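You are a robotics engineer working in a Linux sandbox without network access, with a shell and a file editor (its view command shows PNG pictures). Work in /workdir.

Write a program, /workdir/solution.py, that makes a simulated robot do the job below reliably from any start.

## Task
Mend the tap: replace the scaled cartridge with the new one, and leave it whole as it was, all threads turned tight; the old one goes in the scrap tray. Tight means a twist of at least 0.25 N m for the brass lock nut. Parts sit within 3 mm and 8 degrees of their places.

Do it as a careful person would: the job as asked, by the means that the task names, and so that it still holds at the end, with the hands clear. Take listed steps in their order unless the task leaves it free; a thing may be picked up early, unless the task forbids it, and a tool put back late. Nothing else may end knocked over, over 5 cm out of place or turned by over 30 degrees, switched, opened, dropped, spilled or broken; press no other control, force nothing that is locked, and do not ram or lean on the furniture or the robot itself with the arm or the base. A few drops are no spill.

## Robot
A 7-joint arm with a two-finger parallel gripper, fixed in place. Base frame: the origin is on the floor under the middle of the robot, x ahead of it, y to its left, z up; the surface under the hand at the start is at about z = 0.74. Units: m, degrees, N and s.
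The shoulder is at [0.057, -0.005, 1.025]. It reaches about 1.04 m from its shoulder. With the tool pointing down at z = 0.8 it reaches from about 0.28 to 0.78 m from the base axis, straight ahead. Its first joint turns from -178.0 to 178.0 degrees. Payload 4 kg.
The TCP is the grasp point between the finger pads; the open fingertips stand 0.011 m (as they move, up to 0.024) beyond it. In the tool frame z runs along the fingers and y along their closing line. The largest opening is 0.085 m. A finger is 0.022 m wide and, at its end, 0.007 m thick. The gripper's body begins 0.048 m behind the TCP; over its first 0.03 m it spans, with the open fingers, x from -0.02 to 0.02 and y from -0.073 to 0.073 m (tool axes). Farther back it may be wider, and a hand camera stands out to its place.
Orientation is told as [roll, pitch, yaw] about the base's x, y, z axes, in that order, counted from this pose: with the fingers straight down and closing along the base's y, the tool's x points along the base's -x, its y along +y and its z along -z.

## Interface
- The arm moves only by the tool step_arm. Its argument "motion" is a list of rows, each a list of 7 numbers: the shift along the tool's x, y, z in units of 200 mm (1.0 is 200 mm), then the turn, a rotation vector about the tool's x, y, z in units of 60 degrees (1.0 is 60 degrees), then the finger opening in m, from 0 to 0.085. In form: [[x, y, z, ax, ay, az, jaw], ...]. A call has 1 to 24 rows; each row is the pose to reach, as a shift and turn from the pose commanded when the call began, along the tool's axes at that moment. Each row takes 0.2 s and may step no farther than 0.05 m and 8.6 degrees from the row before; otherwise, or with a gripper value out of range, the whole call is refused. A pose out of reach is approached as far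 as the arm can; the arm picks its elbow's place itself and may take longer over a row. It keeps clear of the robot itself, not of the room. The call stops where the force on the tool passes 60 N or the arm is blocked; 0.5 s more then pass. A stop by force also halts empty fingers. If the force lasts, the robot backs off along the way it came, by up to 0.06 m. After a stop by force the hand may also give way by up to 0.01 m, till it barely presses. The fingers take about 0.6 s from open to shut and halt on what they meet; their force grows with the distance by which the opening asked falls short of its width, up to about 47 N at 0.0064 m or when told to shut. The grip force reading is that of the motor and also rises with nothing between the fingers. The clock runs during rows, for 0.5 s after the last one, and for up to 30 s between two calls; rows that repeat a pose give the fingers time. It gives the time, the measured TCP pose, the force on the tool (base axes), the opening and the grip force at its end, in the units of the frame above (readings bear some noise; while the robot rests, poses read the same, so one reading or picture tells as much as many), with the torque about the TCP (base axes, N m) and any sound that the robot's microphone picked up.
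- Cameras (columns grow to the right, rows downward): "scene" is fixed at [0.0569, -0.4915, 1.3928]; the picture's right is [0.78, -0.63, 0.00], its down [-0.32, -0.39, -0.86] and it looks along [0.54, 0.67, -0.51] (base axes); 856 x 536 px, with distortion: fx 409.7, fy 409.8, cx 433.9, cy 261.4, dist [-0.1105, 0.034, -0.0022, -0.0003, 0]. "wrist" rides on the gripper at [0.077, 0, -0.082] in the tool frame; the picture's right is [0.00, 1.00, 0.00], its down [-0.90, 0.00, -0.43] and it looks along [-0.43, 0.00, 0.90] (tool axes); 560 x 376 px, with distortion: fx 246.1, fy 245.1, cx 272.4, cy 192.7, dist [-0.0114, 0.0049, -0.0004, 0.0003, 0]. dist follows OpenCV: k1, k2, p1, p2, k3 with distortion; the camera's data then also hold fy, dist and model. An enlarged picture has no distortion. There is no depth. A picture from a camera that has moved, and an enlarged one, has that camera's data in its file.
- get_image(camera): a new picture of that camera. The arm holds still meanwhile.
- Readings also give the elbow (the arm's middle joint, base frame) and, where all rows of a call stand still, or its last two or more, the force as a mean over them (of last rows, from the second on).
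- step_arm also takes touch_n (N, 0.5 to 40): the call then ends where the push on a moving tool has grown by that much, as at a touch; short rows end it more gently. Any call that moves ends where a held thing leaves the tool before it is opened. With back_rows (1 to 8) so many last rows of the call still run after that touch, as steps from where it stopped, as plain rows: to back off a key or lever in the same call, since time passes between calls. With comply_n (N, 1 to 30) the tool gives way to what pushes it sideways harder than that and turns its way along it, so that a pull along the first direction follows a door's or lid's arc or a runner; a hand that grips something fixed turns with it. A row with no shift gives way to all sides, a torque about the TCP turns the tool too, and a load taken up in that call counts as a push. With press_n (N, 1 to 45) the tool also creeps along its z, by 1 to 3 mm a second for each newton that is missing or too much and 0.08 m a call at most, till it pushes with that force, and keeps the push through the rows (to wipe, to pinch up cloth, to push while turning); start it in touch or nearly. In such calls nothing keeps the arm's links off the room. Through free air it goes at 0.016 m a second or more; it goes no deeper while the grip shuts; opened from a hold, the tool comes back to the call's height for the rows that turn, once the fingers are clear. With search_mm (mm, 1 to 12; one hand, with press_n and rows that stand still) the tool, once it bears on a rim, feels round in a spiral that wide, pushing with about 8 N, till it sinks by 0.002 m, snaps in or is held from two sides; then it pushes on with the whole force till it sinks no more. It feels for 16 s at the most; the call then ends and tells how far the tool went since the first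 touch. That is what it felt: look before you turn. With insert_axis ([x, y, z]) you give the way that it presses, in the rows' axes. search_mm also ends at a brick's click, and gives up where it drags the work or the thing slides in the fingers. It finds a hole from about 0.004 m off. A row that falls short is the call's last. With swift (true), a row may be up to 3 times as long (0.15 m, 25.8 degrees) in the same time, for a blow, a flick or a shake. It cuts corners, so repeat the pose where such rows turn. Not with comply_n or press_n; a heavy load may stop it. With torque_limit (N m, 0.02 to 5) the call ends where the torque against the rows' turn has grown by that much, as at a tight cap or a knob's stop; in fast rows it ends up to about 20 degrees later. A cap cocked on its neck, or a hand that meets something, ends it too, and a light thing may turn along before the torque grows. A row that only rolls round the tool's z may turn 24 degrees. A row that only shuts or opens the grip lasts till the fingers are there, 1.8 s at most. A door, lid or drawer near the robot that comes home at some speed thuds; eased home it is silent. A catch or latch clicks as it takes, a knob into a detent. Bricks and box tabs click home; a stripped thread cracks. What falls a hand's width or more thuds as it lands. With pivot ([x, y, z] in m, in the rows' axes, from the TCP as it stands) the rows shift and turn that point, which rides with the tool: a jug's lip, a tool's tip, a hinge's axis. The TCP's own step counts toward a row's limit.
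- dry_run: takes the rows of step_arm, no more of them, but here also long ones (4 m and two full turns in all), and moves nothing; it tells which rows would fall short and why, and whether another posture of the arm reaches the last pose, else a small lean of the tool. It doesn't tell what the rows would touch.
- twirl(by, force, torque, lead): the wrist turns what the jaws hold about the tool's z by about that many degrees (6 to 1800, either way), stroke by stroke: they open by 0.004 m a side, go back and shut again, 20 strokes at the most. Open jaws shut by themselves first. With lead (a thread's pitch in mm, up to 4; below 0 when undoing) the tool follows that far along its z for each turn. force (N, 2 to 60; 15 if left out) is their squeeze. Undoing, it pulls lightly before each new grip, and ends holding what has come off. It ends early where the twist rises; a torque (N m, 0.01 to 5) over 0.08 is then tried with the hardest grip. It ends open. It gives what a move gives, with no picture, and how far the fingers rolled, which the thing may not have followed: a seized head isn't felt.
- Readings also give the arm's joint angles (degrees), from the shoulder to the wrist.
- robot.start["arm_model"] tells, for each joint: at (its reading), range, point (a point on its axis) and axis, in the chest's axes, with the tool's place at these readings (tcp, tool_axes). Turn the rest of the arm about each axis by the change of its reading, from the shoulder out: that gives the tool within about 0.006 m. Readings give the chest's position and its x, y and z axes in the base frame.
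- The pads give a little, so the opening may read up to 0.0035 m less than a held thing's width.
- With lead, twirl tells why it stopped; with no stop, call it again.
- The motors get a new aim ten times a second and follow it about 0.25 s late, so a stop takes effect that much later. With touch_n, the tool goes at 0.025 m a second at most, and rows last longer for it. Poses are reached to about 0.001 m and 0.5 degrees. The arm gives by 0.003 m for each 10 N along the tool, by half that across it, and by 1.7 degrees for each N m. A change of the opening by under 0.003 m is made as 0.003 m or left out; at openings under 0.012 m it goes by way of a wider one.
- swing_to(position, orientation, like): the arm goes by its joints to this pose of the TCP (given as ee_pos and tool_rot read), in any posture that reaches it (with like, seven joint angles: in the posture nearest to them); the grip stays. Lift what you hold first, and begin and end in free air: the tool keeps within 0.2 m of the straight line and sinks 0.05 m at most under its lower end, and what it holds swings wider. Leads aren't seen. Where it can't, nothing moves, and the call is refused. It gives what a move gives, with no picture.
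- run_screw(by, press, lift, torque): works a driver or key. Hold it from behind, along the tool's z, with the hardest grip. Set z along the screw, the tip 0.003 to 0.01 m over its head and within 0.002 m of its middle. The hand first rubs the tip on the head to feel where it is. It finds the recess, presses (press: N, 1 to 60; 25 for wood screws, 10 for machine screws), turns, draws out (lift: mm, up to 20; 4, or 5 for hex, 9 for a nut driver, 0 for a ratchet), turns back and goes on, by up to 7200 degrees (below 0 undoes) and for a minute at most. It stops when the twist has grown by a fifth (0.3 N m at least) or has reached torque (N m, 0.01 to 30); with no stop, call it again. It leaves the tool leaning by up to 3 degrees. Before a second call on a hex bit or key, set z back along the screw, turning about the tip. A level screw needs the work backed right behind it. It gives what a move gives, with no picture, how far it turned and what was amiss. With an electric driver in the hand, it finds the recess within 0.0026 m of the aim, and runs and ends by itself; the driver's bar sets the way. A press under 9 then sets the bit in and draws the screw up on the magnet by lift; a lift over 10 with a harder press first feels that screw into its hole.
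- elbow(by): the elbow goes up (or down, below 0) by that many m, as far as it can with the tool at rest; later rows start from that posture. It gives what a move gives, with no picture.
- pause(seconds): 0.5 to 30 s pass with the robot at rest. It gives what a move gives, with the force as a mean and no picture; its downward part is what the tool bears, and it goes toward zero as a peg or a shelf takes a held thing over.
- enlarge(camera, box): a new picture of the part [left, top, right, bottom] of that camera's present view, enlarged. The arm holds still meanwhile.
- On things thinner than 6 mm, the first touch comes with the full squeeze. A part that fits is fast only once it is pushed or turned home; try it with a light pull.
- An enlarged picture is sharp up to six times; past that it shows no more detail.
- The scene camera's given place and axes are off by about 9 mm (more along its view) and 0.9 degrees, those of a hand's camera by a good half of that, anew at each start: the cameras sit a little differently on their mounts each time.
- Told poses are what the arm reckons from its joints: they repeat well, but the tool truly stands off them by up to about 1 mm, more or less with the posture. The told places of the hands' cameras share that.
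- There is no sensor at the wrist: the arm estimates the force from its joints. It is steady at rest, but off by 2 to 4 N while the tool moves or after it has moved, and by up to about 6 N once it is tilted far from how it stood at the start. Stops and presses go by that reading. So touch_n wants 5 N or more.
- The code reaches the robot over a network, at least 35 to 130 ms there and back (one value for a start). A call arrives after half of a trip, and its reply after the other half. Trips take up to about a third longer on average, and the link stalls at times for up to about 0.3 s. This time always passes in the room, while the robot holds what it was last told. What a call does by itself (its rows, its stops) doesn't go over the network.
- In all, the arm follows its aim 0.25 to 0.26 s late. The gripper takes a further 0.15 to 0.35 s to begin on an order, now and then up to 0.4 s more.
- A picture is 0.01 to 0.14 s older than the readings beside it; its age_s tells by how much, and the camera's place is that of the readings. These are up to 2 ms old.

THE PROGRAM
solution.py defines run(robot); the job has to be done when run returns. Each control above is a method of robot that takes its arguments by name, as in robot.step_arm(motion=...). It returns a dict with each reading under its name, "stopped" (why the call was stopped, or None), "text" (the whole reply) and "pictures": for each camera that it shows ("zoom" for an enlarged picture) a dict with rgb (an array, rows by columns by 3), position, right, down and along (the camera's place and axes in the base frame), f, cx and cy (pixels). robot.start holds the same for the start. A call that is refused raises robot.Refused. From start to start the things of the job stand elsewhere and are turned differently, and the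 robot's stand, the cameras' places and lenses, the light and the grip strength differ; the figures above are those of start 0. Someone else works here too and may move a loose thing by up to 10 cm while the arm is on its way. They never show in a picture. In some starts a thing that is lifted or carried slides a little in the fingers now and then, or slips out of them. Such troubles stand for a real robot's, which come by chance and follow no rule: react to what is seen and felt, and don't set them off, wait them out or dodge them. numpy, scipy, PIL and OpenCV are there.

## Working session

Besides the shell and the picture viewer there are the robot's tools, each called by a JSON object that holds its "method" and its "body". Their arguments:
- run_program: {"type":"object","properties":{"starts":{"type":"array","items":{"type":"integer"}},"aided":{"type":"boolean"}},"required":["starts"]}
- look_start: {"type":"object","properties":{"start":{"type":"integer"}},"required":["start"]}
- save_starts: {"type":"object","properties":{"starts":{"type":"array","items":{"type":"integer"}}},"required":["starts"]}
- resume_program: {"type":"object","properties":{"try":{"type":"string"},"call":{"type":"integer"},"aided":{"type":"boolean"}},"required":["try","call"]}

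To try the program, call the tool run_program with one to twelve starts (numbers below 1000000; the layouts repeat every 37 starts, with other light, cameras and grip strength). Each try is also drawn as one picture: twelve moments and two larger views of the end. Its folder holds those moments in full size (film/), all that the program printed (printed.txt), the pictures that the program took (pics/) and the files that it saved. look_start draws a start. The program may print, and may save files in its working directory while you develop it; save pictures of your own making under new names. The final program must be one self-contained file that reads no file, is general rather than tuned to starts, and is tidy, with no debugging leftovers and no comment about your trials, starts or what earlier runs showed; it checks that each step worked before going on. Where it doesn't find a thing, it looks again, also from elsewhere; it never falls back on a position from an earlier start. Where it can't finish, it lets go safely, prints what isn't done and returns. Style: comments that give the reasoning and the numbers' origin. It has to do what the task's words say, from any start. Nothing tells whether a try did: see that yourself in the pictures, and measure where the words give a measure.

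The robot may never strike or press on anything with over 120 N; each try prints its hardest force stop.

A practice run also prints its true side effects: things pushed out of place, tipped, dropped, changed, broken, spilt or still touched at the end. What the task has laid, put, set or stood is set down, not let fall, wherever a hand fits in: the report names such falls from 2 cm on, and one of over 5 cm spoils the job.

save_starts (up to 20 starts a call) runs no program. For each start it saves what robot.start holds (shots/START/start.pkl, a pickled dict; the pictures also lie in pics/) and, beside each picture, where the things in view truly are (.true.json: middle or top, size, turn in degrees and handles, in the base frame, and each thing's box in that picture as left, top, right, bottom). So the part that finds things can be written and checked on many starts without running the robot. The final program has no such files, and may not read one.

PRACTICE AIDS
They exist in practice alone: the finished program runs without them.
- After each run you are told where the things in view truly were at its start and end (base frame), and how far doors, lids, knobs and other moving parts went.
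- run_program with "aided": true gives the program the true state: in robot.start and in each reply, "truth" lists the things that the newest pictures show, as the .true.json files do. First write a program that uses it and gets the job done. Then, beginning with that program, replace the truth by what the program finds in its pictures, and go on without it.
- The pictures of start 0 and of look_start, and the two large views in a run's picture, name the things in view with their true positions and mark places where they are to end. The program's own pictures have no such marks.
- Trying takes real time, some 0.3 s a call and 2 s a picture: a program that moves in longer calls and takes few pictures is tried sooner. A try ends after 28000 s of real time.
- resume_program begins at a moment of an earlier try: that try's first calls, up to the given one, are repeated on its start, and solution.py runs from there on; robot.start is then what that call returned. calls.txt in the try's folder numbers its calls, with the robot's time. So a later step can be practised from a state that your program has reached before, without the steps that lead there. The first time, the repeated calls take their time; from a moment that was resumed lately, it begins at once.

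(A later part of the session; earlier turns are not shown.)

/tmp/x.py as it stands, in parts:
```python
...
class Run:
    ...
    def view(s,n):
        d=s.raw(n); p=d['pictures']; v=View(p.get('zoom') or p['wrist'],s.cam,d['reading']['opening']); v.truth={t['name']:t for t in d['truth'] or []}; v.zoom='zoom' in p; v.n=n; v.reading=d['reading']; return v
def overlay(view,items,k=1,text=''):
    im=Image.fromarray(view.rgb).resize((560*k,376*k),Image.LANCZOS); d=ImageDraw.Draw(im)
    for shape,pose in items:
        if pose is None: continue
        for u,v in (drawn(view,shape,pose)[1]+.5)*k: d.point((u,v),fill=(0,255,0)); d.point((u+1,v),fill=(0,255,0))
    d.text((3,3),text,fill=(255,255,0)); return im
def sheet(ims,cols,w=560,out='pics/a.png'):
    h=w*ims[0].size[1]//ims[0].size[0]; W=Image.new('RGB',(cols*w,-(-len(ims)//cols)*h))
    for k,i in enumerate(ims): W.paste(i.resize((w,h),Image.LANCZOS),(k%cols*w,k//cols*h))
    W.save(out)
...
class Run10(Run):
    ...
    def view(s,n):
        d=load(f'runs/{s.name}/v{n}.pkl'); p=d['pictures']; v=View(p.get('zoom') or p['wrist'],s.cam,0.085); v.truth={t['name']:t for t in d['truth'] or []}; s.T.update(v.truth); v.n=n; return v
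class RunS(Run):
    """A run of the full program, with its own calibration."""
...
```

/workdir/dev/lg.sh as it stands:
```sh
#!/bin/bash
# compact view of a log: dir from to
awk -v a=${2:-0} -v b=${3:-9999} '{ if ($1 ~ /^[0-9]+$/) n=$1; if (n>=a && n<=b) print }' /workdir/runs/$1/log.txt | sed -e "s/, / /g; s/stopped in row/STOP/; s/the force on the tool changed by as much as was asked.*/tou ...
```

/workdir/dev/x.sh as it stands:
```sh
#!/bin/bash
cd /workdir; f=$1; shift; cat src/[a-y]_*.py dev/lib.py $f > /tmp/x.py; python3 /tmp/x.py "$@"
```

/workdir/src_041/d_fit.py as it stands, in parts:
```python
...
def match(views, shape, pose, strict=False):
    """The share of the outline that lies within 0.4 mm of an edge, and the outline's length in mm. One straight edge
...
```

{"method": "run_program", "body": {"starts": [164,165,166,167,168,169,170,171,172,173,174,175], "aided": true}}

```text
start 164: the program ran to its end; ended at 1272 s after 732 calls; force stops 0; side effects: none; picture: runs/042_start164/film.png
truly, at the start (base frame, m): new cartridge middle [0.619, -0.142, 0.775], turned -142.0 degrees; chrome dome shroud middle [0.7, 0.1, 0.861], turned -90.0 degrees; chrome mixer lever middle [0.663, 0.1, 0.897], turned -90.0 degrees; scrap tray top [0.673, 0.304, 0.744], turned -55.0 degrees
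truly, at the end (base frame, m): new cartridge middle [0.699, 0.1, 0.86], turned -90.0 degrees; brass lock nut middle [0.638, 0.103, 0.826], turned 102.0 degrees; chrome dome shroud middle [0.524, 0.204, 0.756], turned -73.0 degrees; chrome mixer lever middle [0.535, -0.024, 0.75], turned -94.0 degrees; scaled cartridge middle [0.673, 0.304, 0.779], turned 19.0 degrees; scrap tray top [0.673, 0.304, 0.744], turned -55.0 degrees; scrap tray middle [0.673, 0.304, 0.755], turned -55.0 degrees; mixer tap leaflet middle [0.958, -0.113, 0.873], turned -94.0 degrees
[36] MONKEY drops shroud off at [646.0, 127.0, 195.0]
[38] Setback: the shroud slipped out of the fingers.
[92] MONKEY drops nut off at [594.0, 99.0, 140.0]
[94] Setback: the nut slipped out of the fingers.
[194] MONKEY drops nut on at [632.0, 98.0, 190.0]
[196] Setback: the nut slipped out of the fingers.
[224] Setback: the fingers didn't find the nut.
[282] Setback: the fingers didn't find the nut.
[336] Setback: the fingers met something on the way down.
[390] Setback: the fingers didn't find the nut.
[441] Setback: the fingers didn't find the nut.
[495] Setback: the fingers didn't find the nut.
[550] Setback: the fingers didn't find the nut.
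[601] Setback: the fingers didn't find the nut.
[628] Setback: the fingers didn't find the nut.
[680] Setback: the nut is no longer where it was.
[709] Setback: the fingers didn't find the nut.
[732] Not done: put the nut on; put the shroud on; put the lever on; check the tap.

start 165: the program ran to its end; ended at 2108 s after 972 calls; force stops 0; side effects: none; picture: runs/042_start165/film.png
truly, at the start (base frame, m): new cartridge middle [0.436, 0.025, 0.775], turned -162.0 degrees; chrome dome shroud middle [0.6, 0.1, 0.861], turned -90.0 degrees; chrome mixer lever middle [0.563, 0.1, 0.897], turned -90.0 degrees; scrap tray top [0.576, 0.314, 0.744], turned -106.0 degrees
truly, at the end (base frame, m): new cartridge middle [0.598, 0.1, 0.86], turned -90.0 degrees; brass lock nut middle [0.6, 0.1, 0.856], turned 169.0 degrees; chrome dome shroud middle [0.403, -0.598, 0.725], turned -87.0 degrees; chrome mixer lever middle [0.675, -0.058, 0.753], turned -106.0 degrees; scaled cartridge middle [0.593, 0.337, 0.779], turned 36.0 degrees; scrap tray top [0.583, 0.34, 0.744], turned -102.0 degrees; scrap tray middle [0.583, 0.34, 0.755], turned -102.0 degrees; mixer tap leaflet middle [0.846, -0.125, 0.873], turned -89.0 degrees
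[24] MONKEY drops lever off at [615.0, -60.0, 120.0]
[26] Setback: the lever slipped out of the fingers.
[52] MONKEY drops shroud off at [470.0, 150.0, 131.0]
[54] Setback: the shroud slipped out of the fingers.
[95] MONKEY drops nut off at [395.0, 181.0, 101.0]
[97] Setback: the nut slipped out of the fingers.
[158] MONKEY cramps nut
[167] MONKEY drops shroud on at [524.0, 186.0, 127.0]
[169] Setback: the shroud slipped out of the fingers.
[214] Setback: the nut slipped out of the fingers.
[325] Setback: the fingers didn't find the shroud.
[392] Setback: the fingers didn't find the shroud.
[455] Setback: the fingers didn't find the shroud.
[514] Setback: the hand had no room to take the shroud.
[569] Setback: the hand had no room to take the shroud.
[602] Setback: the fingers didn't find the shroud.
[662] Setback: the fingers didn't find the shroud.
[723] Setback: the fingers didn't find the shroud.
[776] Setback: the hand had no room to take the shroud.
[830] Setback: the fingers met something on the way down.
[886] Setback: the fingers didn't find the shroud.
[943] Setback: the shroud is no longer where it was.
[972] Not done: put the shroud on; put the lever on; check the tap.

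start 166: the program ran to its end; ended at 789 s after 445 calls; force stops 0; side effects: none; picture: runs/042_start166/film.png
truly, at the start (base frame, m): new cartridge middle [0.395, -0.228, 0.775], turned 49.0 degrees; chrome dome shroud middle [0.6, -0.05, 0.861], turned -90.0 degrees; chrome mixer lever middle [0.563, -0.05, 0.897], turned -90.0 degrees; scrap tray top [0.658, 0.191, 0.744], turned -88.0 degrees; scrap tray middle [0.658, 0.191, 0.755], turned -88.0 degrees
truly, at the end (base frame, m): chrome dome shroud middle [0.6, -0.05, 0.861], turned -77.0 degrees; chrome mixer lever middle [0.563, -0.05, 0.897], turned -89.0 degrees; scaled cartridge middle [0.662, 0.199, 0.779], turned 25.0 degrees; scrap tray top [0.66, 0.197, 0.744], turned -89.0 degrees; scrap tray middle [0.66, 0.197, 0.755], turned -89.0 degrees; mixer tap leaflet middle [0.839, -0.289, 0.873], turned -94.0 degrees
[24] MONKEY drops lever off at [595.0, -169.0, 135.0]
[26] Setback: the lever slipped out of the fingers.
[53] MONKEY drops shroud off at [531.0, 15.0, 162.0]
[55] Setback: the shroud slipped out of the fingers.
[166] Setback: the new cartridge slipped out of the fingers.
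[213] Setback: the nut is no longer where it was.
[243] MONKEY drops nut on at [562.0, 113.0, 115.0]
[245] Setback: the nut slipped out of the fingers.
[311] Setback: the shroud doesn't go on.
[344] MONKEY tip
[350] Setback: the lever could only be taken by its tip.
[364] MONKEY drops lever on at [571.0, -341.0, 87.0]
[366] Setback: the lever slipped out of the fingers.
[407] Setback: the lever slipped out of the fingers.
[445] The tap is mended, and the old cartridge is in the tray.

start 167: the program ran to its end; ended at 489 s after 249 calls; force stops 0; side effects: none; picture: runs/042_start167/film.png
truly, at the start (base frame, m): new cartridge middle [0.683, -0.216, 0.775], turned 44.0 degrees; chrome dome shroud middle [0.7, 0.0, 0.861], turned -90.0 degrees; chrome mixer lever middle [0.663, 0.0, 0.897], turned -90.0 degrees; scrap tray top [0.694, 0.242, 0.744], turned -58.0 degrees
truly, at the end (base frame, m): chrome dome shroud middle [0.7, 0.0, 0.861], turned -109.0 degrees; chrome mixer lever middle [0.663, 0.0, 0.897], turned -89.0 degrees; scaled cartridge middle [0.694, 0.242, 0.779], turned 22.0 degrees; scrap tray top [0.694, 0.242, 0.744], turned -58.0 degrees; scrap tray middle [0.694, 0.242, 0.755], turned -58.0 degrees; mixer tap leaflet middle [0.988, -0.162, 0.873], turned -95.0 degrees
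[37] MONKEY drops shroud off at [634.0, -52.0, 196.0]
[39] Setback: the shroud slipped out of the fingers.
[174] MONKEY drops shroud on at [569.0, -115.0, 112.0]
[176] Setback: the shroud slipped out of the fingers.
[217] MONKEY tip
[223] Setback: the lever could only be taken by its tip.
[249] The tap is mended, and the old cartridge is in the tray.

start 168: the program ran to its end; ended at 806 s after 423 calls; force stops 0; side effects: none; picture: runs/042_start168/film.png
truly, at the start (base frame, m): new cartridge middle [0.773, 0.019, 0.775], turned -106.0 degrees; chrome dome shroud middle [0.65, 0.1, 0.861], turned -90.0 degrees; chrome mixer lever middle [0.613, 0.1, 0.897], turned -90.0 degrees; scrap tray top [0.752, 0.268, 0.744], turned -63.0 degrees
truly, at the end (base frame, m): new cartridge middle [0.856, -0.04, 0.758], turned -29.0 degrees; brass lock nut middle [0.606, -0.109, 0.748], turned -54.0 degrees; chrome dome shroud middle [0.489, -0.018, 0.756], turned -102.0 degrees; chrome mixer lever middle [0.509, 0.235, 0.756], turned -62.0 degrees; scaled cartridge middle [0.753, 0.268, 0.779], turned 11.0 degrees; scrap tray top [0.752, 0.268, 0.744], turned -63.0 degrees; scrap tray middle [0.752, 0.268, 0.755], turned -63.0 degrees; mixer tap leaflet middle [0.968, -0.011, 0.873], turned -97.0 degrees
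[84] MONKEY drops new cartridge on at [668.0, 82.0, 198.0]
[86] Setback: the new cartridge slipped out of the fingers.
[112] Setback: the hand had no room to take the new cartridge.
[123] Setback: the hand had no room to take the new cartridge.
[134] Setback: the hand had no room to take the new cartridge.
[177] Setback: the hand had no room to take the new cartridge.
[220] Setback: the hand had no room to take the new cartridge.
[249] Setback: the fingers didn't find the new cartridge.
[276] Setback: the fingers didn't find the new cartridge.
[317] Setback: the hand had no room to take the new cartridge.
[346] Setback: the fingers didn't find the new cartridge.
[373] Setback: the fingers didn't find the new cartridge.
[400] Setback: the fingers didn't find the new cartridge.
[423] Not done: put the new cartridge on; put the nut on; put the shroud on; put the lever on; check the tap.

start 169: the program ran to its end; ended at 546 s after 296 calls; force stops 0; side effects: none; picture: runs/042_start169/film.png
truly, at the start (base frame, m): new cartridge middle [0.092, -0.341, 0.775], turned -170.0 degrees; chrome dome shroud middle [0.05, -0.55, 0.861], turned -180.0 degrees; chrome mixer lever middle [0.05, -0.513, 0.897], turned -180.0 degrees; scrap tray top [0.316, -0.521, 0.744], turned 175.0 degrees
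truly, at the end (base frame, m): chrome dome shroud middle [0.05, -0.55, 0.861], turned 178.0 degrees; chrome mixer lever middle [0.05, -0.513, 0.897], turned -179.0 degrees; scaled cartridge middle [0.314, -0.521, 0.763], turned 23.0 degrees; scrap tray top [0.316, -0.521, 0.744], turned 175.0 degrees; scrap tray middle [0.316, -0.521, 0.755], turned 175.0 degrees
[22] MONKEY drops lever off at [-69.0, -551.0, 135.0]
[24] Setback: the lever slipped out of the fingers.
[50] MONKEY drops shroud off at [21.0, -502.0, 192.0]
[52] Setback: the shroud slipped out of the fingers.
[112] Setback: the old cartridge slipped out of the fingers.
[187] Setback: the nut slipped out of the fingers.
[264] MONKEY tip
[270] Setback: the lever could only be taken by its tip.
[296] The tap is mended, and the old cartridge is in the tray.

start 170: the program ran to its end; ended at 839 s after 469 calls; force stops 0; side effects: none; picture: runs/042_start170/film.png
truly, at the start (base frame, m): new cartridge middle [0.762, -0.032, 0.775], turned -40.0 degrees; chrome dome shroud middle [0.65, 0.1, 0.861], turned -90.0 degrees; chrome mixer lever middle [0.613, 0.1, 0.897], turned -90.0 degrees; scrap tray top [0.612, 0.338, 0.744], turned -58.0 degrees
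truly, at the end (base frame, m): new cartridge middle [0.762, -0.032, 0.775], turned -40.0 degrees; brass lock nut middle [0.65, 0.1, 0.856], turned -90.0 degrees; chrome mixer lever middle [0.488, -0.017, 0.75], turned -92.0 degrees; scaled cartridge middle [0.648, 0.1, 0.86], turned -90.0 degrees; scrap tray top [0.612, 0.338, 0.744], turned -58.0 degrees; scrap tray middle [0.612, 0.338, 0.755], turned -58.0 degrees; mixer tap leaflet middle [0.959, -0.04, 0.873], turned -93.0 degrees
[34] MONKEY drops shroud off at [570.0, 158.0, 172.0]
[36] Setback: the shroud slipped out of the fingers.
[80] Setback: the fingers didn't find the shroud.
[122] Setback: the fingers didn't find the shroud.
[152] Setback: the fingers didn't find the shroud.
[202] Setback: the fingers didn't find the shroud.
[218] Setback: the fingers didn't find the shroud.
[262] Setback: the fingers didn't find the shroud.
[322] Setback: the fingers met something on the way down.
[378] Setback: the fingers met something on the way down.
[403] Setback: the fingers didn't find the shroud.
[426] Setback: the fingers didn't find the shroud.
[449] Setback: the fingers didn't find the shroud.
[469] Not done: take the shroud off; take the nut off; put the old cartridge in the tray; put the new cartridge on; put the nut on; put the shroud on; put the lever on; check the tap.

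start 171: the program ran to its end; ended at 1553 s after 857 calls; force stops 0; side effects: none; picture: runs/042_start171/film.png
truly, at the start (base frame, m): new cartridge middle [0.545, -0.459, 0.775], turned -85.0 degrees; chrome dome shroud middle [0.6, -0.2, 0.861], turned -90.0 degrees; chrome mixer lever middle [0.563, -0.2, 0.897], turned -90.0 degrees
truly, at the end (base frame, m): new cartridge middle [0.599, -0.2, 0.86], turned -89.0 degrees; brass lock nut middle [0.527, -0.201, 0.828], turned 180.0 degrees; chrome dome shroud middle [0.463, -0.059, 0.756], turned -87.0 degrees; chrome mixer lever middle [0.435, -0.385, 0.753], turned 43.0 degrees; scaled cartridge middle [0.637, 0.033, 0.779], turned 25.0 degrees; scrap tray top [0.635, 0.032, 0.744], turned -108.0 degrees; scrap tray middle [0.635, 0.032, 0.755], turned -108.0 degrees; mixer tap leaflet middle [0.879, -0.361, 0.873], turned -83.0 degrees
[25] Setback: the lever slipped out of the fingers.
[52] MONKEY drops shroud off at [554.0, -166.0, 193.0]
[54] Setback: the shroud slipped out of the fingers.
[103] MONKEY drops nut off at [571.0, -202.0, 193.0]
[105] Setback: the nut slipped out of the fingers.
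[174] MONKEY drops new cartridge on at [582.0, -268.0, 196.0]
[176] Setback: the new cartridge slipped out of the fingers.
[248] MONKEY drops nut on at [588.0, -202.0, 192.0]
[250] Setback: the nut slipped out of the fingers.
[279] Setback: the fingers didn't find the nut.
[338] Setback: the nut is no longer where it was.
[401] Setback: the fingers didn't find the nut.
[464] Setback: the fingers didn't find the nut.
[523] Setback: the nut is no longer where it was.
[581] Setback: the hand had no room to take the nut.
[640] Setback: the fingers didn't find the nut.
[675] Setback: the fingers didn't find the nut.
[704] Setback: the fingers didn't find the nut.
[764] Setback: the nut is no longer where it was.
[825] Setback: the hand had no room to take the nut.
[857] Not done: put the nut on; put the shroud on; put the lever on; check the tap.

start 172: the program ran to its end; ended at 590 s after 312 calls; force stops 0; side effects: none; picture: runs/042_start172/film.png
truly, at the start (base frame, m): new cartridge middle [0.686, -0.151, 0.775], turned 10.0 degrees; chrome dome shroud middle [0.75, 0.0, 0.861], turned -90.0 degrees; chrome mixer lever middle [0.713, 0.0, 0.897], turned -90.0 degrees; scrap tray top [0.707, 0.262, 0.744], turned -103.0 degrees; scrap tray middle [0.707, 0.262, 0.755], turned -103.0 degrees
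truly, at the end (base frame, m): chrome dome shroud middle [0.75, 0.0, 0.861], turned -89.0 degrees; chrome mixer lever middle [0.713, -0.002, 0.897], turned -86.0 degrees; scaled cartridge middle [0.708, 0.284, 0.762], turned 82.0 degrees; scrap tray top [0.706, 0.268, 0.744], turned -105.0 degrees; scrap tray middle [0.706, 0.268, 0.755], turned -105.0 degrees; mixer tap leaflet middle [1.021, -0.167, 0.873], turned -88.0 degrees
[40] MONKEY drops shroud off at [718.0, -13.0, 194.0]
[42] Setback: the shroud slipped out of the fingers.
[94] MONKEY drops nut off at [685.0, -93.0, 132.0]
[96] Setback: the nut slipped out of the fingers.
[127] MONKEY drops old cartridge off at [691.0, 94.0, 145.0]
[129] Setback: the old cartridge slipped out of the fingers.
[272] MONKEY tip
[278] Setback: the lever could only be taken by its tip.
[283] MONKEY cramps lever
[285] Setback: the fingers met something on the way down.
[312] The tap is mended, and the old cartridge is in the tray.

start 173: the program ran to its end; ended at 1358 s after 637 calls; force stops 0; side effects: tap shroud on the floor; picture: runs/042_start173/film.png
truly, at the start (base frame, m): new cartridge middle [0.507, -0.005, 0.775], turned 163.0 degrees; chrome dome shroud middle [0.6, 0.15, 0.861], turned -90.0 degrees; chrome mixer lever middle [0.563, 0.15, 0.897], turned -90.0 degrees; scrap tray top [0.559, 0.366, 0.744], turned -104.0 degrees; scrap tray middle [0.559, 0.366, 0.755], turned -104.0 degrees
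truly, at the end (base frame, m): new cartridge middle [0.598, 0.151, 0.86], turned -90.0 degrees; brass lock nut middle [0.6, 0.15, 0.856], turned 126.0 degrees; chrome dome shroud middle [-0.09, 0.299, 0.016], turned -109.0 degrees; chrome mixer lever middle [0.693, -0.167, 0.753], turned -153.0 degrees; scaled cartridge middle [0.561, 0.366, 0.779], turned 23.0 degrees; scrap tray top [0.559, 0.366, 0.744], turned -104.0 degrees; scrap tray middle [0.559, 0.366, 0.755], turned -104.0 degrees
[24] MONKEY drops lever off at [640.0, 35.0, 126.0]
[26] Setback: the lever slipped out of the fingers.
[53] MONKEY drops shroud off at [375.0, 210.0, 117.0]
[55] Setback: the shroud slipped out of the fingers.
[99] MONKEY drops nut off at [551.0, -37.0, 116.0]
[101] Setback: the nut slipped out of the fingers.
[206] MONKEY drops shroud on at [599.0, 150.0, 202.0]
[208] Setback: the shroud slipped out of the fingers.
[234] Setback: the fingers met something on the way down.
[278] Setback: the fingers didn't find the shroud.
[308] Setback: the fingers didn't find the shroud.
[358] Setback: the shroud is no longer where it was.
[408] Setback: the shroud is no longer where it was.
[420] Setback: the fingers didn't find the shroud.
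[472] Setback: the fingers didn't find the shroud.
[500] Setback: the shroud is no longer where it was.
[545] Setback: the shroud is no longer where it was.
[572] Setback: the fingers didn't find the shroud.
[616] Setback: the fingers met something on the way down.
[637] Not done: put the shroud on; put the lever on; check the tap.

start 174: the program ran to its end; ended at 665 s after 438 calls; force stops 15, the hardest at 75 N; side effects: tap shroud on the floor; picture: runs/042_start174/film.png
truly, at the start (base frame, m): new cartridge middle [0.728, -0.155, 0.775], turned -9.0 degrees; chrome dome shroud middle [0.65, 0.0, 0.861], turned -90.0 degrees; chrome mixer lever middle [0.613, 0.0, 0.897], turned -90.0 degrees; scrap tray top [0.556, 0.198, 0.744], turned -74.0 degrees
truly, at the end (base frame, m): new cartridge middle [0.728, -0.155, 0.775], turned -9.0 degrees; brass lock nut middle [0.65, 0.0, 0.856], turned -90.0 degrees; chrome mixer lever middle [0.613, -0.153, 0.753], turned -117.0 degrees; scaled cartridge middle [0.649, 0.0, 0.86], turned -90.0 degrees; scrap tray top [0.556, 0.198, 0.744], turned -74.0 degrees; scrap tray middle [0.556, 0.198, 0.755], turned -74.0 degrees; mixer tap leaflet middle [0.936, -0.266, 0.873], turned -81.0 degrees
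thing outside); the commanded pose is now the measured one.
[297] Setback: stopped in row 5: the arm was blocked (hand on something outside); the commanded pose is now the measured one.
[322] Setback: stopped in row 3: the arm was blocked (hand on something outside); the commanded pose is now the measured one.
[327] Setback: stopped in row 5: the arm was blocked (hand on something outside); the commanded pose is now the measured one.
[332] Setback: stopped in row 5: the arm was blocked (hand on something outside); the commanded pose is now the measured one.
[337] Setback: stopped in row 5: the arm was blocked (hand on something outside); the commanded pose is now the measured one.
[348] Setback: stopped in row 3: the arm was blocked (hand on something outside); the commanded pose is now the measured one.
[353] Setback: stopped in row 5: the force on the tool passed its limit at 66 N (the readings are from after the stop); the commanded pose is now the measured one.
[358] Setback: stopped in row 5: the force on the tool passed its limit at 66 N (the readings are from after the stop); the commanded pose is now the measured one.
[363] Setback: stopped in row 5: the force on the tool passed its limit at 65 N (the readings are from after the stop); the commanded pose is now the measured one.
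[387] Setback: stopped in row 3: the arm was blocked (hand on something outside); the commanded pose is now the measured one.
[391] Setback: stopped in row 5: the arm was blocked (hand on something outside); the commanded pose is now the measured one.
[395] Setback: stopped in row 5: the arm was blocked (hand on something outside); the commanded pose is now the measured one.
[399] Setback: stopped in row 5: the arm was blocked (hand on something outside); the commanded pose is now the measured one.
[423] Setback: stopped in row 3: the arm was blocked (hand on something outside); the commanded pose is now the measured one.
[427] Setback: stopped in row 5: the arm was blocked (hand on something outside); the commanded pose is now the measured one.
[431] Setback: stopped in row 5: the arm was blocked (hand on something outside); the commanded pose is now the measured one.
[435] Setback: stopped in row 5: the arm was blocked (hand on something outside); the commanded pose is now the measured one.
[438] Not done: take the shroud off; take the nut off; put the old cartridge in the tray; put the new cartridge on; put the nut on; put the shroud on; put the lever on; check the tap.

start 175: the program ran to its end; ended at 1571 s after 888 calls; force stops 13, the hardest at 73 N; side effects: none; picture: runs/042_start175/film.png
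truly, at the start (base frame, m): new cartridge middle [0.622, -0.325, 0.775], turned 107.0 degrees; chrome dome shroud middle [0.6, -0.05, 0.861], turned -90.0 degrees; chrome mixer lever middle [0.563, -0.05, 0.897], turned -90.0 degrees; scrap tray top [0.632, 0.202, 0.744], turned -79.0 degrees
truly, at the end (base frame, m): new cartridge middle [0.599, -0.05, 0.86], turned -90.0 degrees; brass lock nut middle [0.6, -0.05, 0.856], turned 109.0 degrees; chrome dome shroud middle [0.465, -0.136, 0.737], turned -138.0 degrees; chrome mixer lever middle [0.455, 0.086, 0.756], turned -77.0 degrees; scaled cartridge middle [0.636, 0.203, 0.779], turned 25.0 degrees; scrap tray top [0.632, 0.202, 0.744], turned -79.0 degrees; scrap tray middle [0.632, 0.202, 0.755], turned -79.0 degrees
] Setback: stopped in row 4: the force on the tool passed its limit at 68 N (the readings are from after the stop); the commanded pose is now the measured one.
[656] Setback: stopped in row 4: the force on the tool passed its limit at 68 N (the readings are from after the stop); the commanded pose is now the measured one.
[661] Setback: stopped in row 4: the force on the tool passed its limit at 70 N (the readings are from after the stop); the commanded pose is now the measured one.
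[672] Setback: stopped in row 3: the arm was blocked (hand on something outside); the commanded pose is now the measured one.
[677] Setback: stopped in row 5: the arm was blocked (hand on something outside); the commanded pose is now the measured one.
[682] Setback: stopped in row 5: the arm was blocked (hand on something outside); the commanded pose is now the measured one.
[687] Setback: stopped in row 5: the arm was blocked (hand on something outside); the commanded pose is now the measured one.
[698] Setback: stopped in row 3: the arm was blocked (hand on something outside); the commanded pose is now the measured one.
[703] Setback: stopped in row 4: the force on the tool passed its limit at 67 N (the readings are from after the stop); the commanded pose is now the measured one.
[708] Setback: stopped in row 4: the force on the tool passed its limit at 68 N (the readings are from after the stop); the commanded pose is now the measured one.
[713] Setback: stopped in row 4: the force on the tool passed its limit at 73 N (the readings are from after the stop); the commanded pose is now the measured one.
[739] Setback: the fingers didn't find the shroud.
[767] Setback: the fingers didn't find the shroud.
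[795] Setback: the fingers didn't find the shroud.
[826] Setback: stopped in row 3: the arm was blocked (hand on something outside); the commanded pose is now the measured one.
[831] Setback: stopped in row 4: the force on the tool passed its limit at 69 N (the readings are from after the stop); the commanded pose is now the measured one.
[836] Setback: stopped in row 4: the force on the tool passed its limit at 68 N (the readings are from after the stop); the commanded pose is now the measured one.
[841] Setback: stopped in row 5: the force on the tool passed its limit at 64 N (the readings are from after the stop); the commanded pose is now the measured one.
[867] Setback: the fingers didn't find the shroud.
[888] Not done: put the shroud on; put the lever on; check the tap.
```

```bash
cd /workdir; for s in 174 175; do echo == $s; cut -c1-110 runs/042_start$s/printed.txt | head -14; n=$(grep -m1 -o "^[0-9]* .*\(blocked\|passed its limit\)" runs/042_start$s/log.txt | cut -d' ' -f1); dev/lg.sh 042_start$s $((n-4)) $((n+6)) 190 | grep -v "   fit"; done
```

```text
== 174
[24] MONKEY drops lever off at [511.0, -119.0, 122.0]
[26] Setback: the lever slipped out of the fingers.
[53] MONKEY drops shroud off at [550.0, -53.0, 134.0]
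[55] Setback: the shroud slipped out of the fingers.
[82] Setback: stopped in row 3: the arm was blocked (hand on something outside); the commanded pose is now the
[87] Setback: stopped in row 5: the force on the tool passed its limit at 64 N (the readings are from after th
[92] Setback: stopped in row 4: the force on the tool passed its limit at 70 N (the readings are from after th
[97] Setback: stopped in row 6: the force on the tool passed its limit at 75 N (the readings are from after th
[108] Setback: stopped in row 3: the arm was blocked (hand on something outside); the commanded pose is now th
[113] Setback: stopped in row 4: the force on the tool passed its limit at 70 N (the readings are from after t
[118] Setback: stopped in row 4: the force on the tool passed its limit at 69 N (the readings are from after t
[123] Setback: stopped in row 4: the force on the tool passed its limit at 64 N (the readings are from after t
[148] Setback: stopped in row 3: the arm was blocked (hand on something outside); the commanded pose is now th
[153] Setback: stopped in row 5: the arm was blocked (hand on something outside); the commanded pose is now th
78 run_ t134.1 n6 [644.7 -1.1 189.7] [0.4 41.6 179.9] F [-0.78 0.52 0.49] Tz -0.04 op 72.7 0 q7 -22  
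   note look_again [0.5179 270.6766] [0.2 -0.5 -0.1] [-2.2 0 0.6]
80 run_ t138.8 n11 [644.9 -1.1 102.8] [0.4 41.6 -179.2] F [-0.7 1.5 1.1] Tz -0.02 op 72.7 0 q7 -19 {'touch_n': 7} 
81 run_ t140.7 n2 [644.5 0 103.4] [0.1 41.7 -179.0] F [-0.17 2.86 1.7] Tz 1.33 op 54.8 52 q7 -19  
82 run_ t142.4 n3 [645.0 -0.2 104.4] [-0.6 38.8 -179.1] F [3.2 -4.2 -0.3] Tz 0.99 op 54.8 51 q7 -20  ['stops so far: 1' 'STOP 3: the arm was blocked (hand on something outside); the commande
>>> Setback: STOP 3: the arm was blocked (hand on something outside); the commanded pose is now the measured one.
83 run_ t143.8 n4 [644.7 -0.1 105.0] [-0.1 38.5 -179.1] F [-0.1 5.2 -1.0] Tz -0.6 op 54.4 50 q7 -19 {'touch_n': 20} ['stops so far: 1' 'STOP 3: touch
84 run_ t145.1 n5 [643.7 -0.1 106.1] [-0.2 39.0 -179.6] F [-0.8 -3.1 1.6] Tz 0.81 op 54.0 49 q7 -19 {'touch_n': 20} ['stops so far: 1' 'STOP 2: touch
   note regard [0.5259] [-0.4 -0.6 2.7] [0.8 0.8 0.1]
  T dome shroud [-0.734 2.891 0.028] -68.0 tilt 90 [-0.01 0.066]
86 dry every row is in reach
87 run_ t147.2 n18 [644.5 0 107.6] [-0.4 33.7 179.9] F [4.0 0.1 -3.0] Tz -1.31 op 54.0 49 q7 -20  ['stops so far: 2 the hardest at 64 N' 'STOP 5: the force on the tool passed its limit at 64
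>>> Setback: STOP 5: the force on the tool passed its limit at 64 N (the readings are from after the stop); the commanded pose is now the measured one.
88 run_ t148.7 n4 [644.1 0 108.8] [-0.4 33.7 179.9] F [3.0 -0.3 0] Tz -1.26 op 54.0 49 q7 -20 {'touch_n': 20} ['stops so far: 2 the hardest at 64 N' 'STOP 3: touch
== 175
[34] MONKEY drops shroud off at [445.0, -191.0, 87.0]
[36] Setback: the shroud slipped out of the fingers.
[64] Setback: the fingers didn't find the shroud.
[94] Setback: the fingers didn't find the shroud.
[127] Setback: the fingers didn't find the shroud.
[158] Setback: stopped in row 3: the force on the tool passed its limit at 64 N (the readings are from after t
[163] Setback: stopped in row 3: the force on the tool passed its limit at 71 N (the readings are from after t
[167] Setback: stopped in row 4: the force on the tool passed its limit at 72 N (the readings are from after t
[171] Setback: stopped in row 4: the force on the tool passed its limit at 72 N (the readings are from after t
[199] Setback: the fingers didn't find the shroud.
[229] Setback: the fingers didn't find the shroud.
[263] Setback: the fingers didn't find the shroud.
[325] Setback: the fingers met something on the way down.
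[431] MONKEY drops new cartridge on at [612.0, -200.0, 155.0]
154 run_ t285.4 n10 [601.2 -50.4 190.7] [0 33.1 99.0] F [-1.0 -0.55 1.51] Tz 0.29 op 72.8 0 q7 -71  
   note look_again [0.2921 264.9949] [1.4 0.2 -1.2] [-1.0 -1.9 1.8]
156 run_ t290.0 n11 [600.6 -50.1 104.8] [0.1 33.1 100.8] F [-0.7 -0.2 2.1] Tz 0.34 op 72.8 0 q7 -71 {'touch_n': 7} 
157 run_ t291.8 n2 [601.1 -50.2 104.6] [-0.1 33.1 100.8] F [0.96 -0.75 2.33] Tz -0.96 op 54.8 48 q7 -71  
158 run_ t293.0 n3 [601.3 -50.2 104.7] [0.3 32.9 100.8] F [-1.3 -3.9 0.9] Tz 1.62 op 54.8 48 q7 -71  ['stops so far: 1 the hardest at 64 N' 'STOP 3: the force on the tool passed its limit at
>>> Setback: STOP 3: the force on the tool passed its limit at 64 N (the readings are from after the stop); the commanded pose is now the measured one.
159 run_ t294.2 n4 [601.2 -50.2 104.7] [0.1 33.0 100.8] F [0.5 -3.4 1.5] Tz 1.66 op 54.8 48 q7 -72 {'touch_n': 20} ['stops so far: 1 the hardest at 64 N' 'STOP 2: touch
160 run_ t295.4 n5 [601.2 -50.3 104.5] [0 33.1 100.7] F [8.1 0.7 1.8] Tz -0.91 op 54.8 48 q7 -72 {'touch_n': 20} ['stops so far: 1 the hardest at 64 N' 'STOP 2: touch
   note regard [0.4532] [4.3 1.6 10.3] [1.6 -5.2 0]
  T dome shroud [0.465 -0.133 0.737] -4.0 tilt 90 [0.704 0.769]
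162 dry every row is in reach
163 run_ t297.3 n20 [601.3 -50.4 104.4] [0.6 32.9 100.6] F [-1.5 -3.5 1.8] Tz 1.95 op 54.8 48 q7 -71  ['stops so far: 2 the hardest at 71 N' 'STOP 3: the force on the tool passed its limit a
>>> Setback: STOP 3: the force on the tool passed its limit at 71 N (the readings are from after the stop); the commanded pose is now the measured one.
164 run_ t298.6 n4 [601.2 -50.3 104.5] [0 32.8 100.4] F [7.4 1.8 1.3] Tz -1.0 op 54.8 48 q7 -71 {'touch_n': 20} ['stops so far: 2 the hardest at 71 N' 'STOP 3: touch
```

View /workdir/runs/042_start174/film.png

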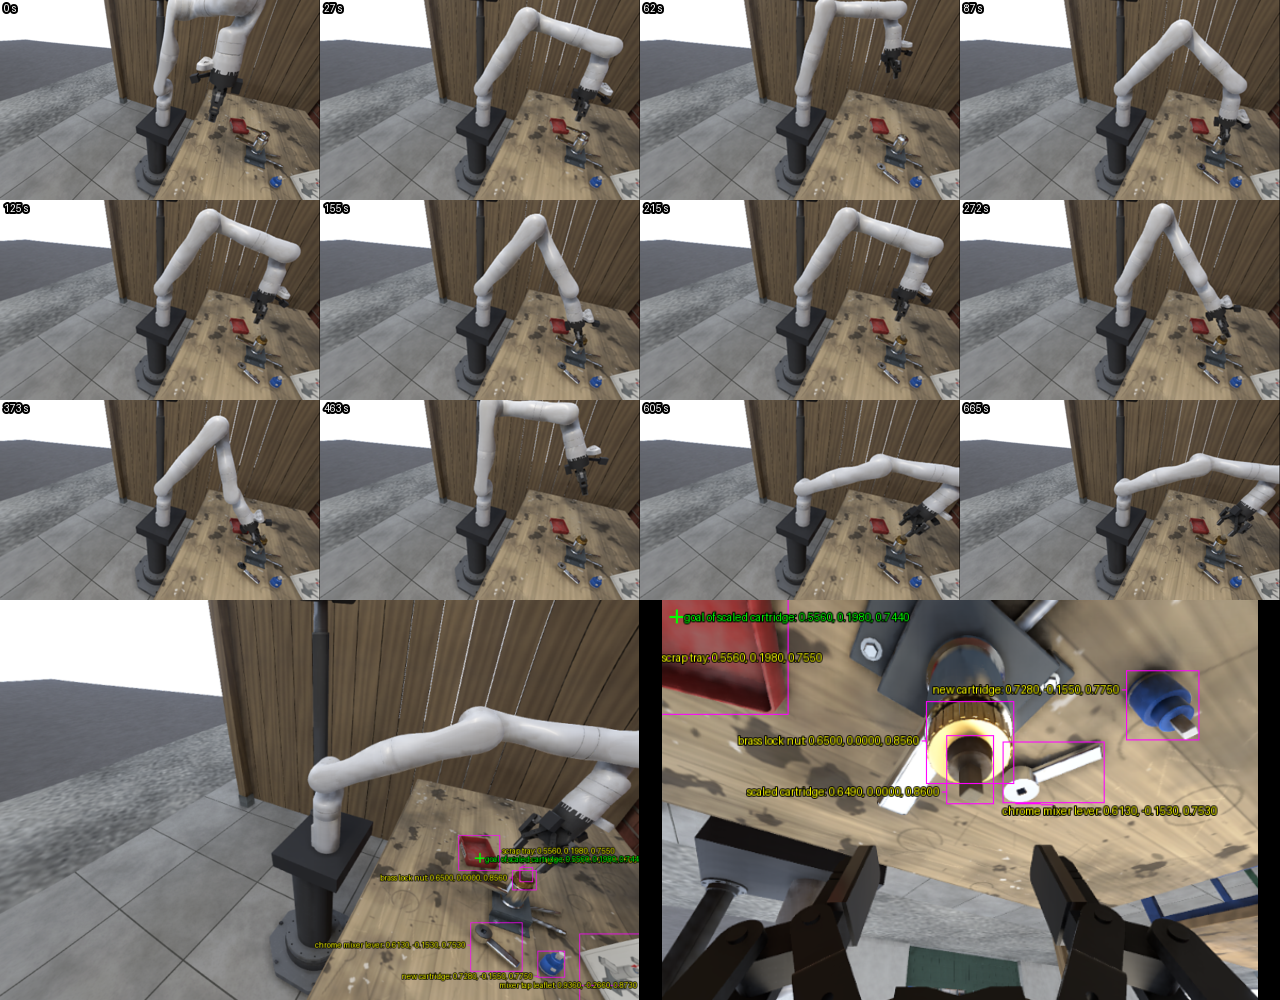

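```bash
cd /workdir && cat > dev/drops.py <<'E'
import glob,re,sys,numpy as np
part=sys.argv[1]; key={'shroud':'dome shroud','nut':'lock nut','lever':'mixer lever'}.get(part,part)
for d in sorted(glob.glob('runs/0[234]*')):
    try: L=open(d+'/log.txt').read().split('\n')
    except: continue
    tap=None
    for i,l in enumerate(L):
        m=re.search(r'=== done survey True tap \[([-\d.]+), ([-\d.]+)',l)
        if m: tap=np.array([float(m[1]),float(m[2])])
        if f'Setback: the {part} slipped' in l and tap is not None:
            mk=any('MONKEY drops' in x for x in L[max(0,i-7):i])
            prev=[x for x in L[max(0,i-5):i] if re.match(r'\d+ ',x)]
            p=np.array([float(v) for v in re.search(r'\[([-\d.]+) ([-\d.]+) ([-\d.]+)\]',prev[-1]).groups()])
            T=next((x for x in L[i:] if key in x and ' T ' in x and 'tilt' in x),None)
            if T is None or p[2]<60: continue
            m=re.search(r'\[([-\d.]+), ([-\d.]+), ([-\d.]+)\] [-\d.]+ tilt (\d+)',T); c=np.array([float(v) for v in m.groups()[:3]])
            print(d[-3:],'M' if mk else 'R','r',int(np.linalg.norm(p[:2]-tap)),'z',int(p[2]),'-> went',int(np.linalg.norm(c[:2]*1000-p[:2])),'z',int(c[2]*1000-740),'tilt',m[4],end=' | ')
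E
python3 dev/drops.py shroud
```

```text
111 M r 209 z 187 -> went 32 z 3 tilt 96 | 112 M r 218 z 194 -> went 219 z -15 tilt 90 | 114 M r 270 z 93 -> went 14 z 16 tilt 0 | 115 M r 80 z 191 -> went 66 z 137 tilt 37 | 115 R r 47 z 190 -> went 121 z 22 tilt 160 | 116 M r 214 z 92 -> went 87 z 7 tilt 57 | 116 R r 212 z 187 -> went 110 z -15 tilt 90 | 117 M r 197 z 160 -> went 6 z 16 tilt 0 | 118 M r 186 z 193 -> went 55 z 16 tilt 0 | 119 M r 218 z 194 -> went 285 z -3 tilt 90 | 120 M r 238 z 193 -> went 98 z 21 tilt 160 | 120 M r 131 z 189 -> went 40 z 16 tilt 0 | 121 M r 197 z 159 -> went 255 z 1 tilt 100 | 123 M r 7 z 247 -> went 6 z 130 tilt 15 | 125 M r 11 z 243 -> went 5 z 138 tilt 30 | 127 M r 2 z 248 -> went 12 z 137 tilt 36 | 128 M r 6 z 242 -> went 6 z 123 tilt 0 | 130 M r 7 z 245 -> went 11 z 137 tilt 37 | 131 M r 8 z 247 -> went 0 z 139 tilt 24 | 135 M r 12 z 248 -> went 6 z 139 tilt 25 | 136 M r 2 z 243 -> went 4 z 129 tilt 13 | 138 M r 6 z 242 -> went 8 z 139 tilt 25 | 138 R r 10 z 196 -> went 9 z 123 tilt 0 | 139 R r 211 z 88 -> went 9 z 16 tilt 0 | 140 M r 6 z 244 -> went 7 z 123 tilt 0 | 140 M r 6 z 248 -> went 5 z 123 tilt 0 | 141 M r 4 z 244 -> went 10 z 137 tilt 37 | 142 M r 26 z 191 -> went 27 z 123 tilt 0 | 142 M r 155 z 187 -> went 9 z 16 tilt 180 | 143 M r 226 z 186 -> went 46 z 16 tilt 0 | 144 M r 240 z 161 -> went 145 z 16 tilt 180 | 145 M r 192 z 195 -> went 154 z -9 tilt 94 | 147 M r 201 z 187 -> went 23 z 16 tilt 0 | 148 M r 79 z 189 -> went 103 z 7 tilt 55 | 149 M r 55 z 195 -> went 57 z 123 tilt 0 | 150 M r 214 z 191 -> went 20 z 16 tilt 0 | 164 M r 59 z 194 -> went 60 z 123 tilt 0 | 165 M r 137 z 131 -> went 91 z 16 tilt 0 | 165 M r 113 z 126 -> went 793 z -15 tilt 89 | 166 M r 93 z 162 -> went 222 z 20 tilt 180 | 167 M r 83 z 195 -> went 69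 z 137 tilt 36 | 167 M r 174 z 112 -> went 42 z 16 tilt 0 | 169 M r 55 z 191 -> went 55 z 123 tilt 0 | 170 M r 97 z 171 -> went 65 z -1 tilt 86 | 171 M r 54 z 193 -> went 56 z 123 tilt 0 | 172 M r 34 z 193 -> went 35 z 123 tilt 0 | 173 M r 231 z 117 -> went 17 z 16 tilt 0 | 173 M r 1 z 202 -> went 704 z -724 tilt 180 | 174 M r 112 z 134 -> went 3211 z -712 tilt 90 | 175 M r 209 z 86 -> went 57 z -3 tilt 90 | 
```

```bash
cd /workdir && export OMP_NUM_THREADS=1; dev/lg.sh 042_start164 196 226 150 | grep -v "dry\|run_ t" ; cat > dev/t_show.py <<'E'
ims=[]
for a in sys.argv[1:]:
    name,ns=a.split(':'); R=RunS(name)
    for n in ns.split(','): ims.append(overlay(R.view(int(n)),[],text=f'{name} {n}'))
sheet(ims,4,400)
E
ls runs/042_start164 | awk -F_ '/^p/{n=substr($1,2)+0; if(n>195&&n<228) printf "%s ",$0}'; echo;  ls runs/042_start171 | awk -F_ '/^p/{n=substr($1,2)+0; if(n>250&&n<280) printf "%s ",$0}'
```

```text
>>> Setback: the nut slipped out of the fingers.
   fit LEVER 0.43 [575.5 -27.6 6.6] [0 17.0 175.1] 524
   found lever True
  T mixer lever [0.535 -0.024 0.75] -94.0 tilt 17 [0.718 0.782]
   fit SHROUD 0.6 [524.1 203.5 0] [0 0 -0.3] 297
   found shroud True
  T dome shroud [0.524 0.204 0.756] -73.0 tilt 0 [0.74 0.772]
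207 unwind t372.0 n0 [544.4 75.0 399.7] [0.1 28.0 -171.0] F [-0.8 -0.3 -1.1] Tz 0 op 85.1 0 q7 1 {'position': [0.5440918590153043 0.07512129793684509 
   fit TRAY 0.45 [672.1 303.8 0] [0 0 125.9] 2227
   fit TRAY 0.5 [679.7 309.1 0] [0 0 125.1] 1740
   fit TRAY 0.46 [673.0 304.1 0] [0 0 124.9] 1670
   fit TRAY 0.41 [672.6 303.3 0] [0 0 125.7] 2162
   fit TRAY 0.39 [672.8 304.1 0] [0 0 125.0] 1955
   fit NUT 0.12 [626.7 -119.8 23.2] [6.5 90.0 0] 290
   fit NUT 0.26 [720.4 39.6 23.2] [88.6 90.0 0] 304
   fit NUT 0.39 [696.0 98.8 118.7] [-1.9 31.1 12.9] 334
   fit NUT 0.1 [646.1 -120.8 28.6] [177.7 -83.1 -178.0] 298
   fit NUT 0.34 [680.8 39.1 43.9] [-179.0 -81.6 -89.7] 291
   found nut False
  T brass lock nut [0.638 0.103 0.826] 102.0 tilt 10 [0.813 0.839]
>>> Setback: the fingers didn't find the nut.
   fit LEVER 0.45 [575.2 -27.8 6.6] [0 17.0 174.7] 524
   found lever True
  T mixer lever [0.535 -0.024 0.75] -94.0 tilt 17 [0.718 0.782]
p199_sightings_examine.pkl p201_sightings_examine.pkl p203_find_sightings.pkl p205_find_sightings.pkl p208_find_sightings.pkl p210_find_sightings.pkl p212_find_sightings.pkl p214_find_sightings.pkl p216_sightings_examine.pkl p218_sightings_examine.pkl p220_sightings_examine_tap.pkl p227_sightings_examine.pkl 
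p253_sightings_examine.pkl p255_sightings_examine.pkl p257_find_sightings.pkl p259_find_sightings.pkl p261_find_sightings.pkl p263_find_sightings.pkl p265_find_sightings.pkl p267_find_sightings.pkl p269_sightings_examine.pkl p271_sightings_examine.pkl p273_sightings_examine.pkl p275_sightings_examine_tap.pkl 
```

```bash
cd /workdir && export OMP_NUM_THREADS=1; dev/x.sh dev/t_show.py 042_start164:208,214,218,220 042_start171:261,267,273,275
```

```text
(no output)
```

View /workdir/pics/a.png

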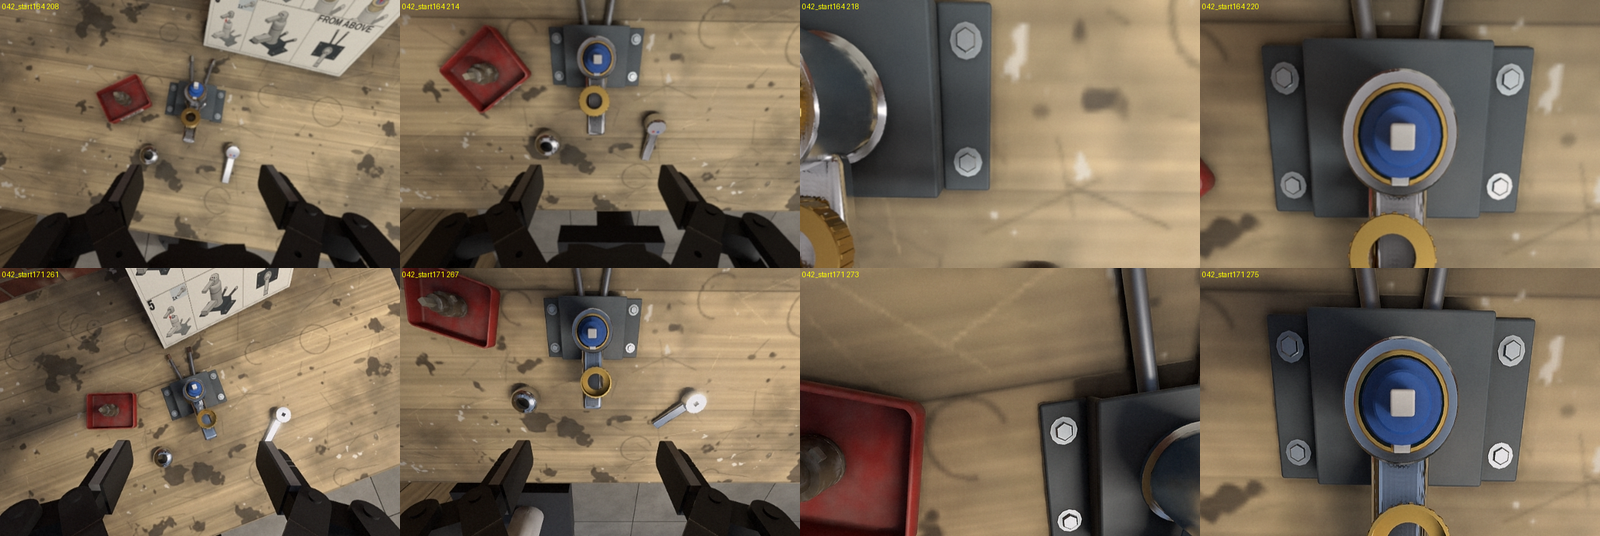

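```bash
cd /workdir && for a in "174 55 78" "175 36 64" "175 128 154" "170 36 125" "173 208 234"; do set -- $a; echo "== $a"; dev/lg.sh 042_start$1 $2 $3 140 | grep "fit SHROUD\|T dome\|>>>\|found shroud\|note look" ; done
```

```text
== 174 55 78
>>> Setback: the shroud slipped out of the fingers.
   fit SHROUD 0.38 [644.2 -6.5 94.2] [0.2 14.5 44.9] 303
   found shroud True
  T dome shroud [-0.734 2.891 0.028] -68.0 tilt 90 [-0.01 0.066]
   fit SHROUD 0.4 [643.4 -3.9 93.3] [-5.8 11.6 -2.8] 302
   fit SHROUD 0.56 [648.8 -2.0 78.8] [1.1 3.6 47.5] 299
   found shroud True
  T dome shroud [-0.734 2.891 0.028] -68.0 tilt 90 [-0.01 0.066]
   note look_again [0.5179 270.6766] [0.2 -0.5 -0.1] [-2.2 0 0.6]
== 175 36 64
>>> Setback: the shroud slipped out of the fingers.
   fit SHROUD 0.46 [465.9 -153.1 -2.5] [-90.2 90.0 0] 157
   found shroud True
  T dome shroud [0.464 -0.136 0.737] -180.0 tilt 90 [0.704 0.769]
   fit SHROUD 0.7 [473.9 -151.2 -2.5] [-119.2 90.0 0] 183
   found shroud True
  T dome shroud [0.465 -0.136 0.737] -151.0 tilt 90 [0.704 0.769]
   fit SHROUD 0.68 [478.2 -147.4 -2.5] [-137.9 90.0 0] 181
   found shroud True
  T dome shroud [0.465 -0.135 0.737] -132.0 tilt 90 [0.704 0.769]
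   fit SHROUD 0.65 [483.5 -137.6 -2.5] [-170.1 90.0 0] 117
   note look_again [0.6542 117.7608] [0 -10.8 2.7] [-32.2 0 0]
>>> Setback: the fingers didn't find the shroud.
== 175 128 154
   fit SHROUD 0.49 [455.7 -121.0 -2.5] [56.2 90.0 0] 139
   fit SHROUD 0.04 [483.0 -133.1 -1.4] [-24.4 89.2 152.4] 178
   fit SHROUD 0.45 [463.5 -153.1 -2.5] [-84.1 90.0 0] 186
   fit SHROUD 0.46 [598.7 -55.5 89.3] [2.3 8.3 80.6] 300
   fit SHROUD 0.3 [462.3 -154.2 9.7] [0.8 -79.1 -95.1] 259
   found shroud True
  T dome shroud [0.465 -0.136 0.737] -156.0 tilt 90 [0.704 0.769]
   fit SHROUD 0.46 [598.3 -55.9 90.8] [3.1 9.6 80.6] 302
   fit SHROUD 0.63 [600.5 -52.2 81.2] [1.1 3.2 82.6] 299
   found shroud True
  T dome shroud [0.465 -0.135 0.737] -98.0 tilt 90 [0.704 0.769]
   note look_again [0.2921 264.9949] [1.4 0.2 -1.2] [-1.0 -1.9 1.8]
== 170 36 125
>>> Setback: the shroud slipped out of the fingers.
   fit SHROUD 0.15 [458.1 233.8 -2.5] [-170.9 90.0 0] 193
   fit SHROUD 0.35 [592.9 242.4 4.1] [0 80.0 -82.3] 115
   fit SHROUD 0.24 [656.0 111.4 118.8] [-1.2 24.0 -117.0] 315
   fit SHROUD 0.15 [430.9 223.4 36.0] [-165.5 -75.7 -16.9] 330
   fit SHROUD 0.12 [578.2 210.6 24.7] [178.7 -79.0 100.2] 341
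   found shroud True
  T dome shroud [0.603 0.216 0.739] -177.0 tilt 86 [0.704 0.774]
   fit SHROUD 0.16 [598.8 218.1 27.5] [-0.3 90.0 0] 378
   fit SHROUD 0.06 [593.6 245.8 -3.0] [7.2 74.0 -79.0] 194
   fit SHROUD 0.25 [655.9 89.0 118.2] [-8.4 69.1 85.4] 281
   found shroud False
  T dome shroud [0.678 0.118 0.702] -176.0 tilt 119 [0.664 0.74]
>>> Setback: the fingers didn't find the shroud.
   fit SHROUD 0.46 [252.3 515.4 -2.5] [-175.2 90.0 0] 194
   found shroud True
  T dome shroud [0.772 0.117 0.702] -177.0 tilt 119 [0.664 0.74]
   fit SHROUD 0.38 [228.0 472.3 10.3] [-180.0 72.0 -89.6] 235
   fit SHROUD 0.01 [248.9 513.8 -9.3] [171.3 88.0 -8.6] 145
   fit SHROUD 0.54 [250.7 551.6 -2.5] [179.2 90.0 0] 190
   found shroud True
  T dome shroud [0.833 0.114 0.702] -178.0 tilt 119 [0.664 0.74]
   fit SHROUD 0.44 [247.7 527.0 -2.5] [-179.9 90.0 0] 138
   found shroud True
  T dome shroud [0.842 0.114 0.702] -178.0 tilt 119 [0.664 0.74]
   fit SHROUD 0.31 [251.0 511.3 -2.5] [-178.4 90.0 0] 116
   note look_again [0.3111 116.5192] [0 15.7 -3.4] [1.5 0 0]
>>> Setback: the fingers didn't find the shroud.
== 173 208 234
>>> Setback: the shroud slipped out of the fingers.
   fit SHROUD 0.05 [550.3 34.9 10.3] [180.0 72.0 -0.2] 298
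   fit SHROUD 0.29 [541.0 405.1 8.1] [0 80.0 75.5] 232
   fit SHROUD 0.3 [609.3 148.6 100.0] [-5.6 18.0 153.5] 312
   fit SHROUD 0.05 [452.0 -18.5 31.8] [179.1 -58.5 10.1] 344
   fit SHROUD 0.27 [528.7 407.2 51.6] [-176.5 -64.8 -16.2] 368
   found shroud True
  T dome shroud [-0.09 0.299 0.016] -109.0 tilt 180 [0 0.032]
   fit SHROUD 0.34 [548.8 407.4 8.1] [0 80.0 165.9] 231
   fit SHROUD 0.3 [544.5 403.5 15.7] [-12.2 81.3 66.7] 260
   found shroud True
  T dome shroud [-0.09 0.299 0.016] -109.0 tilt 180 [0 0.032]
   fit SHROUD 0.42 [545.0 394.6 8.1] [0 80.0 166.0] 201
   note look_again [0.4184 201.3911] [0.1 13.3 0.5] [-0.1 0 0]
>>> Setback: the fingers met something on the way down.
```

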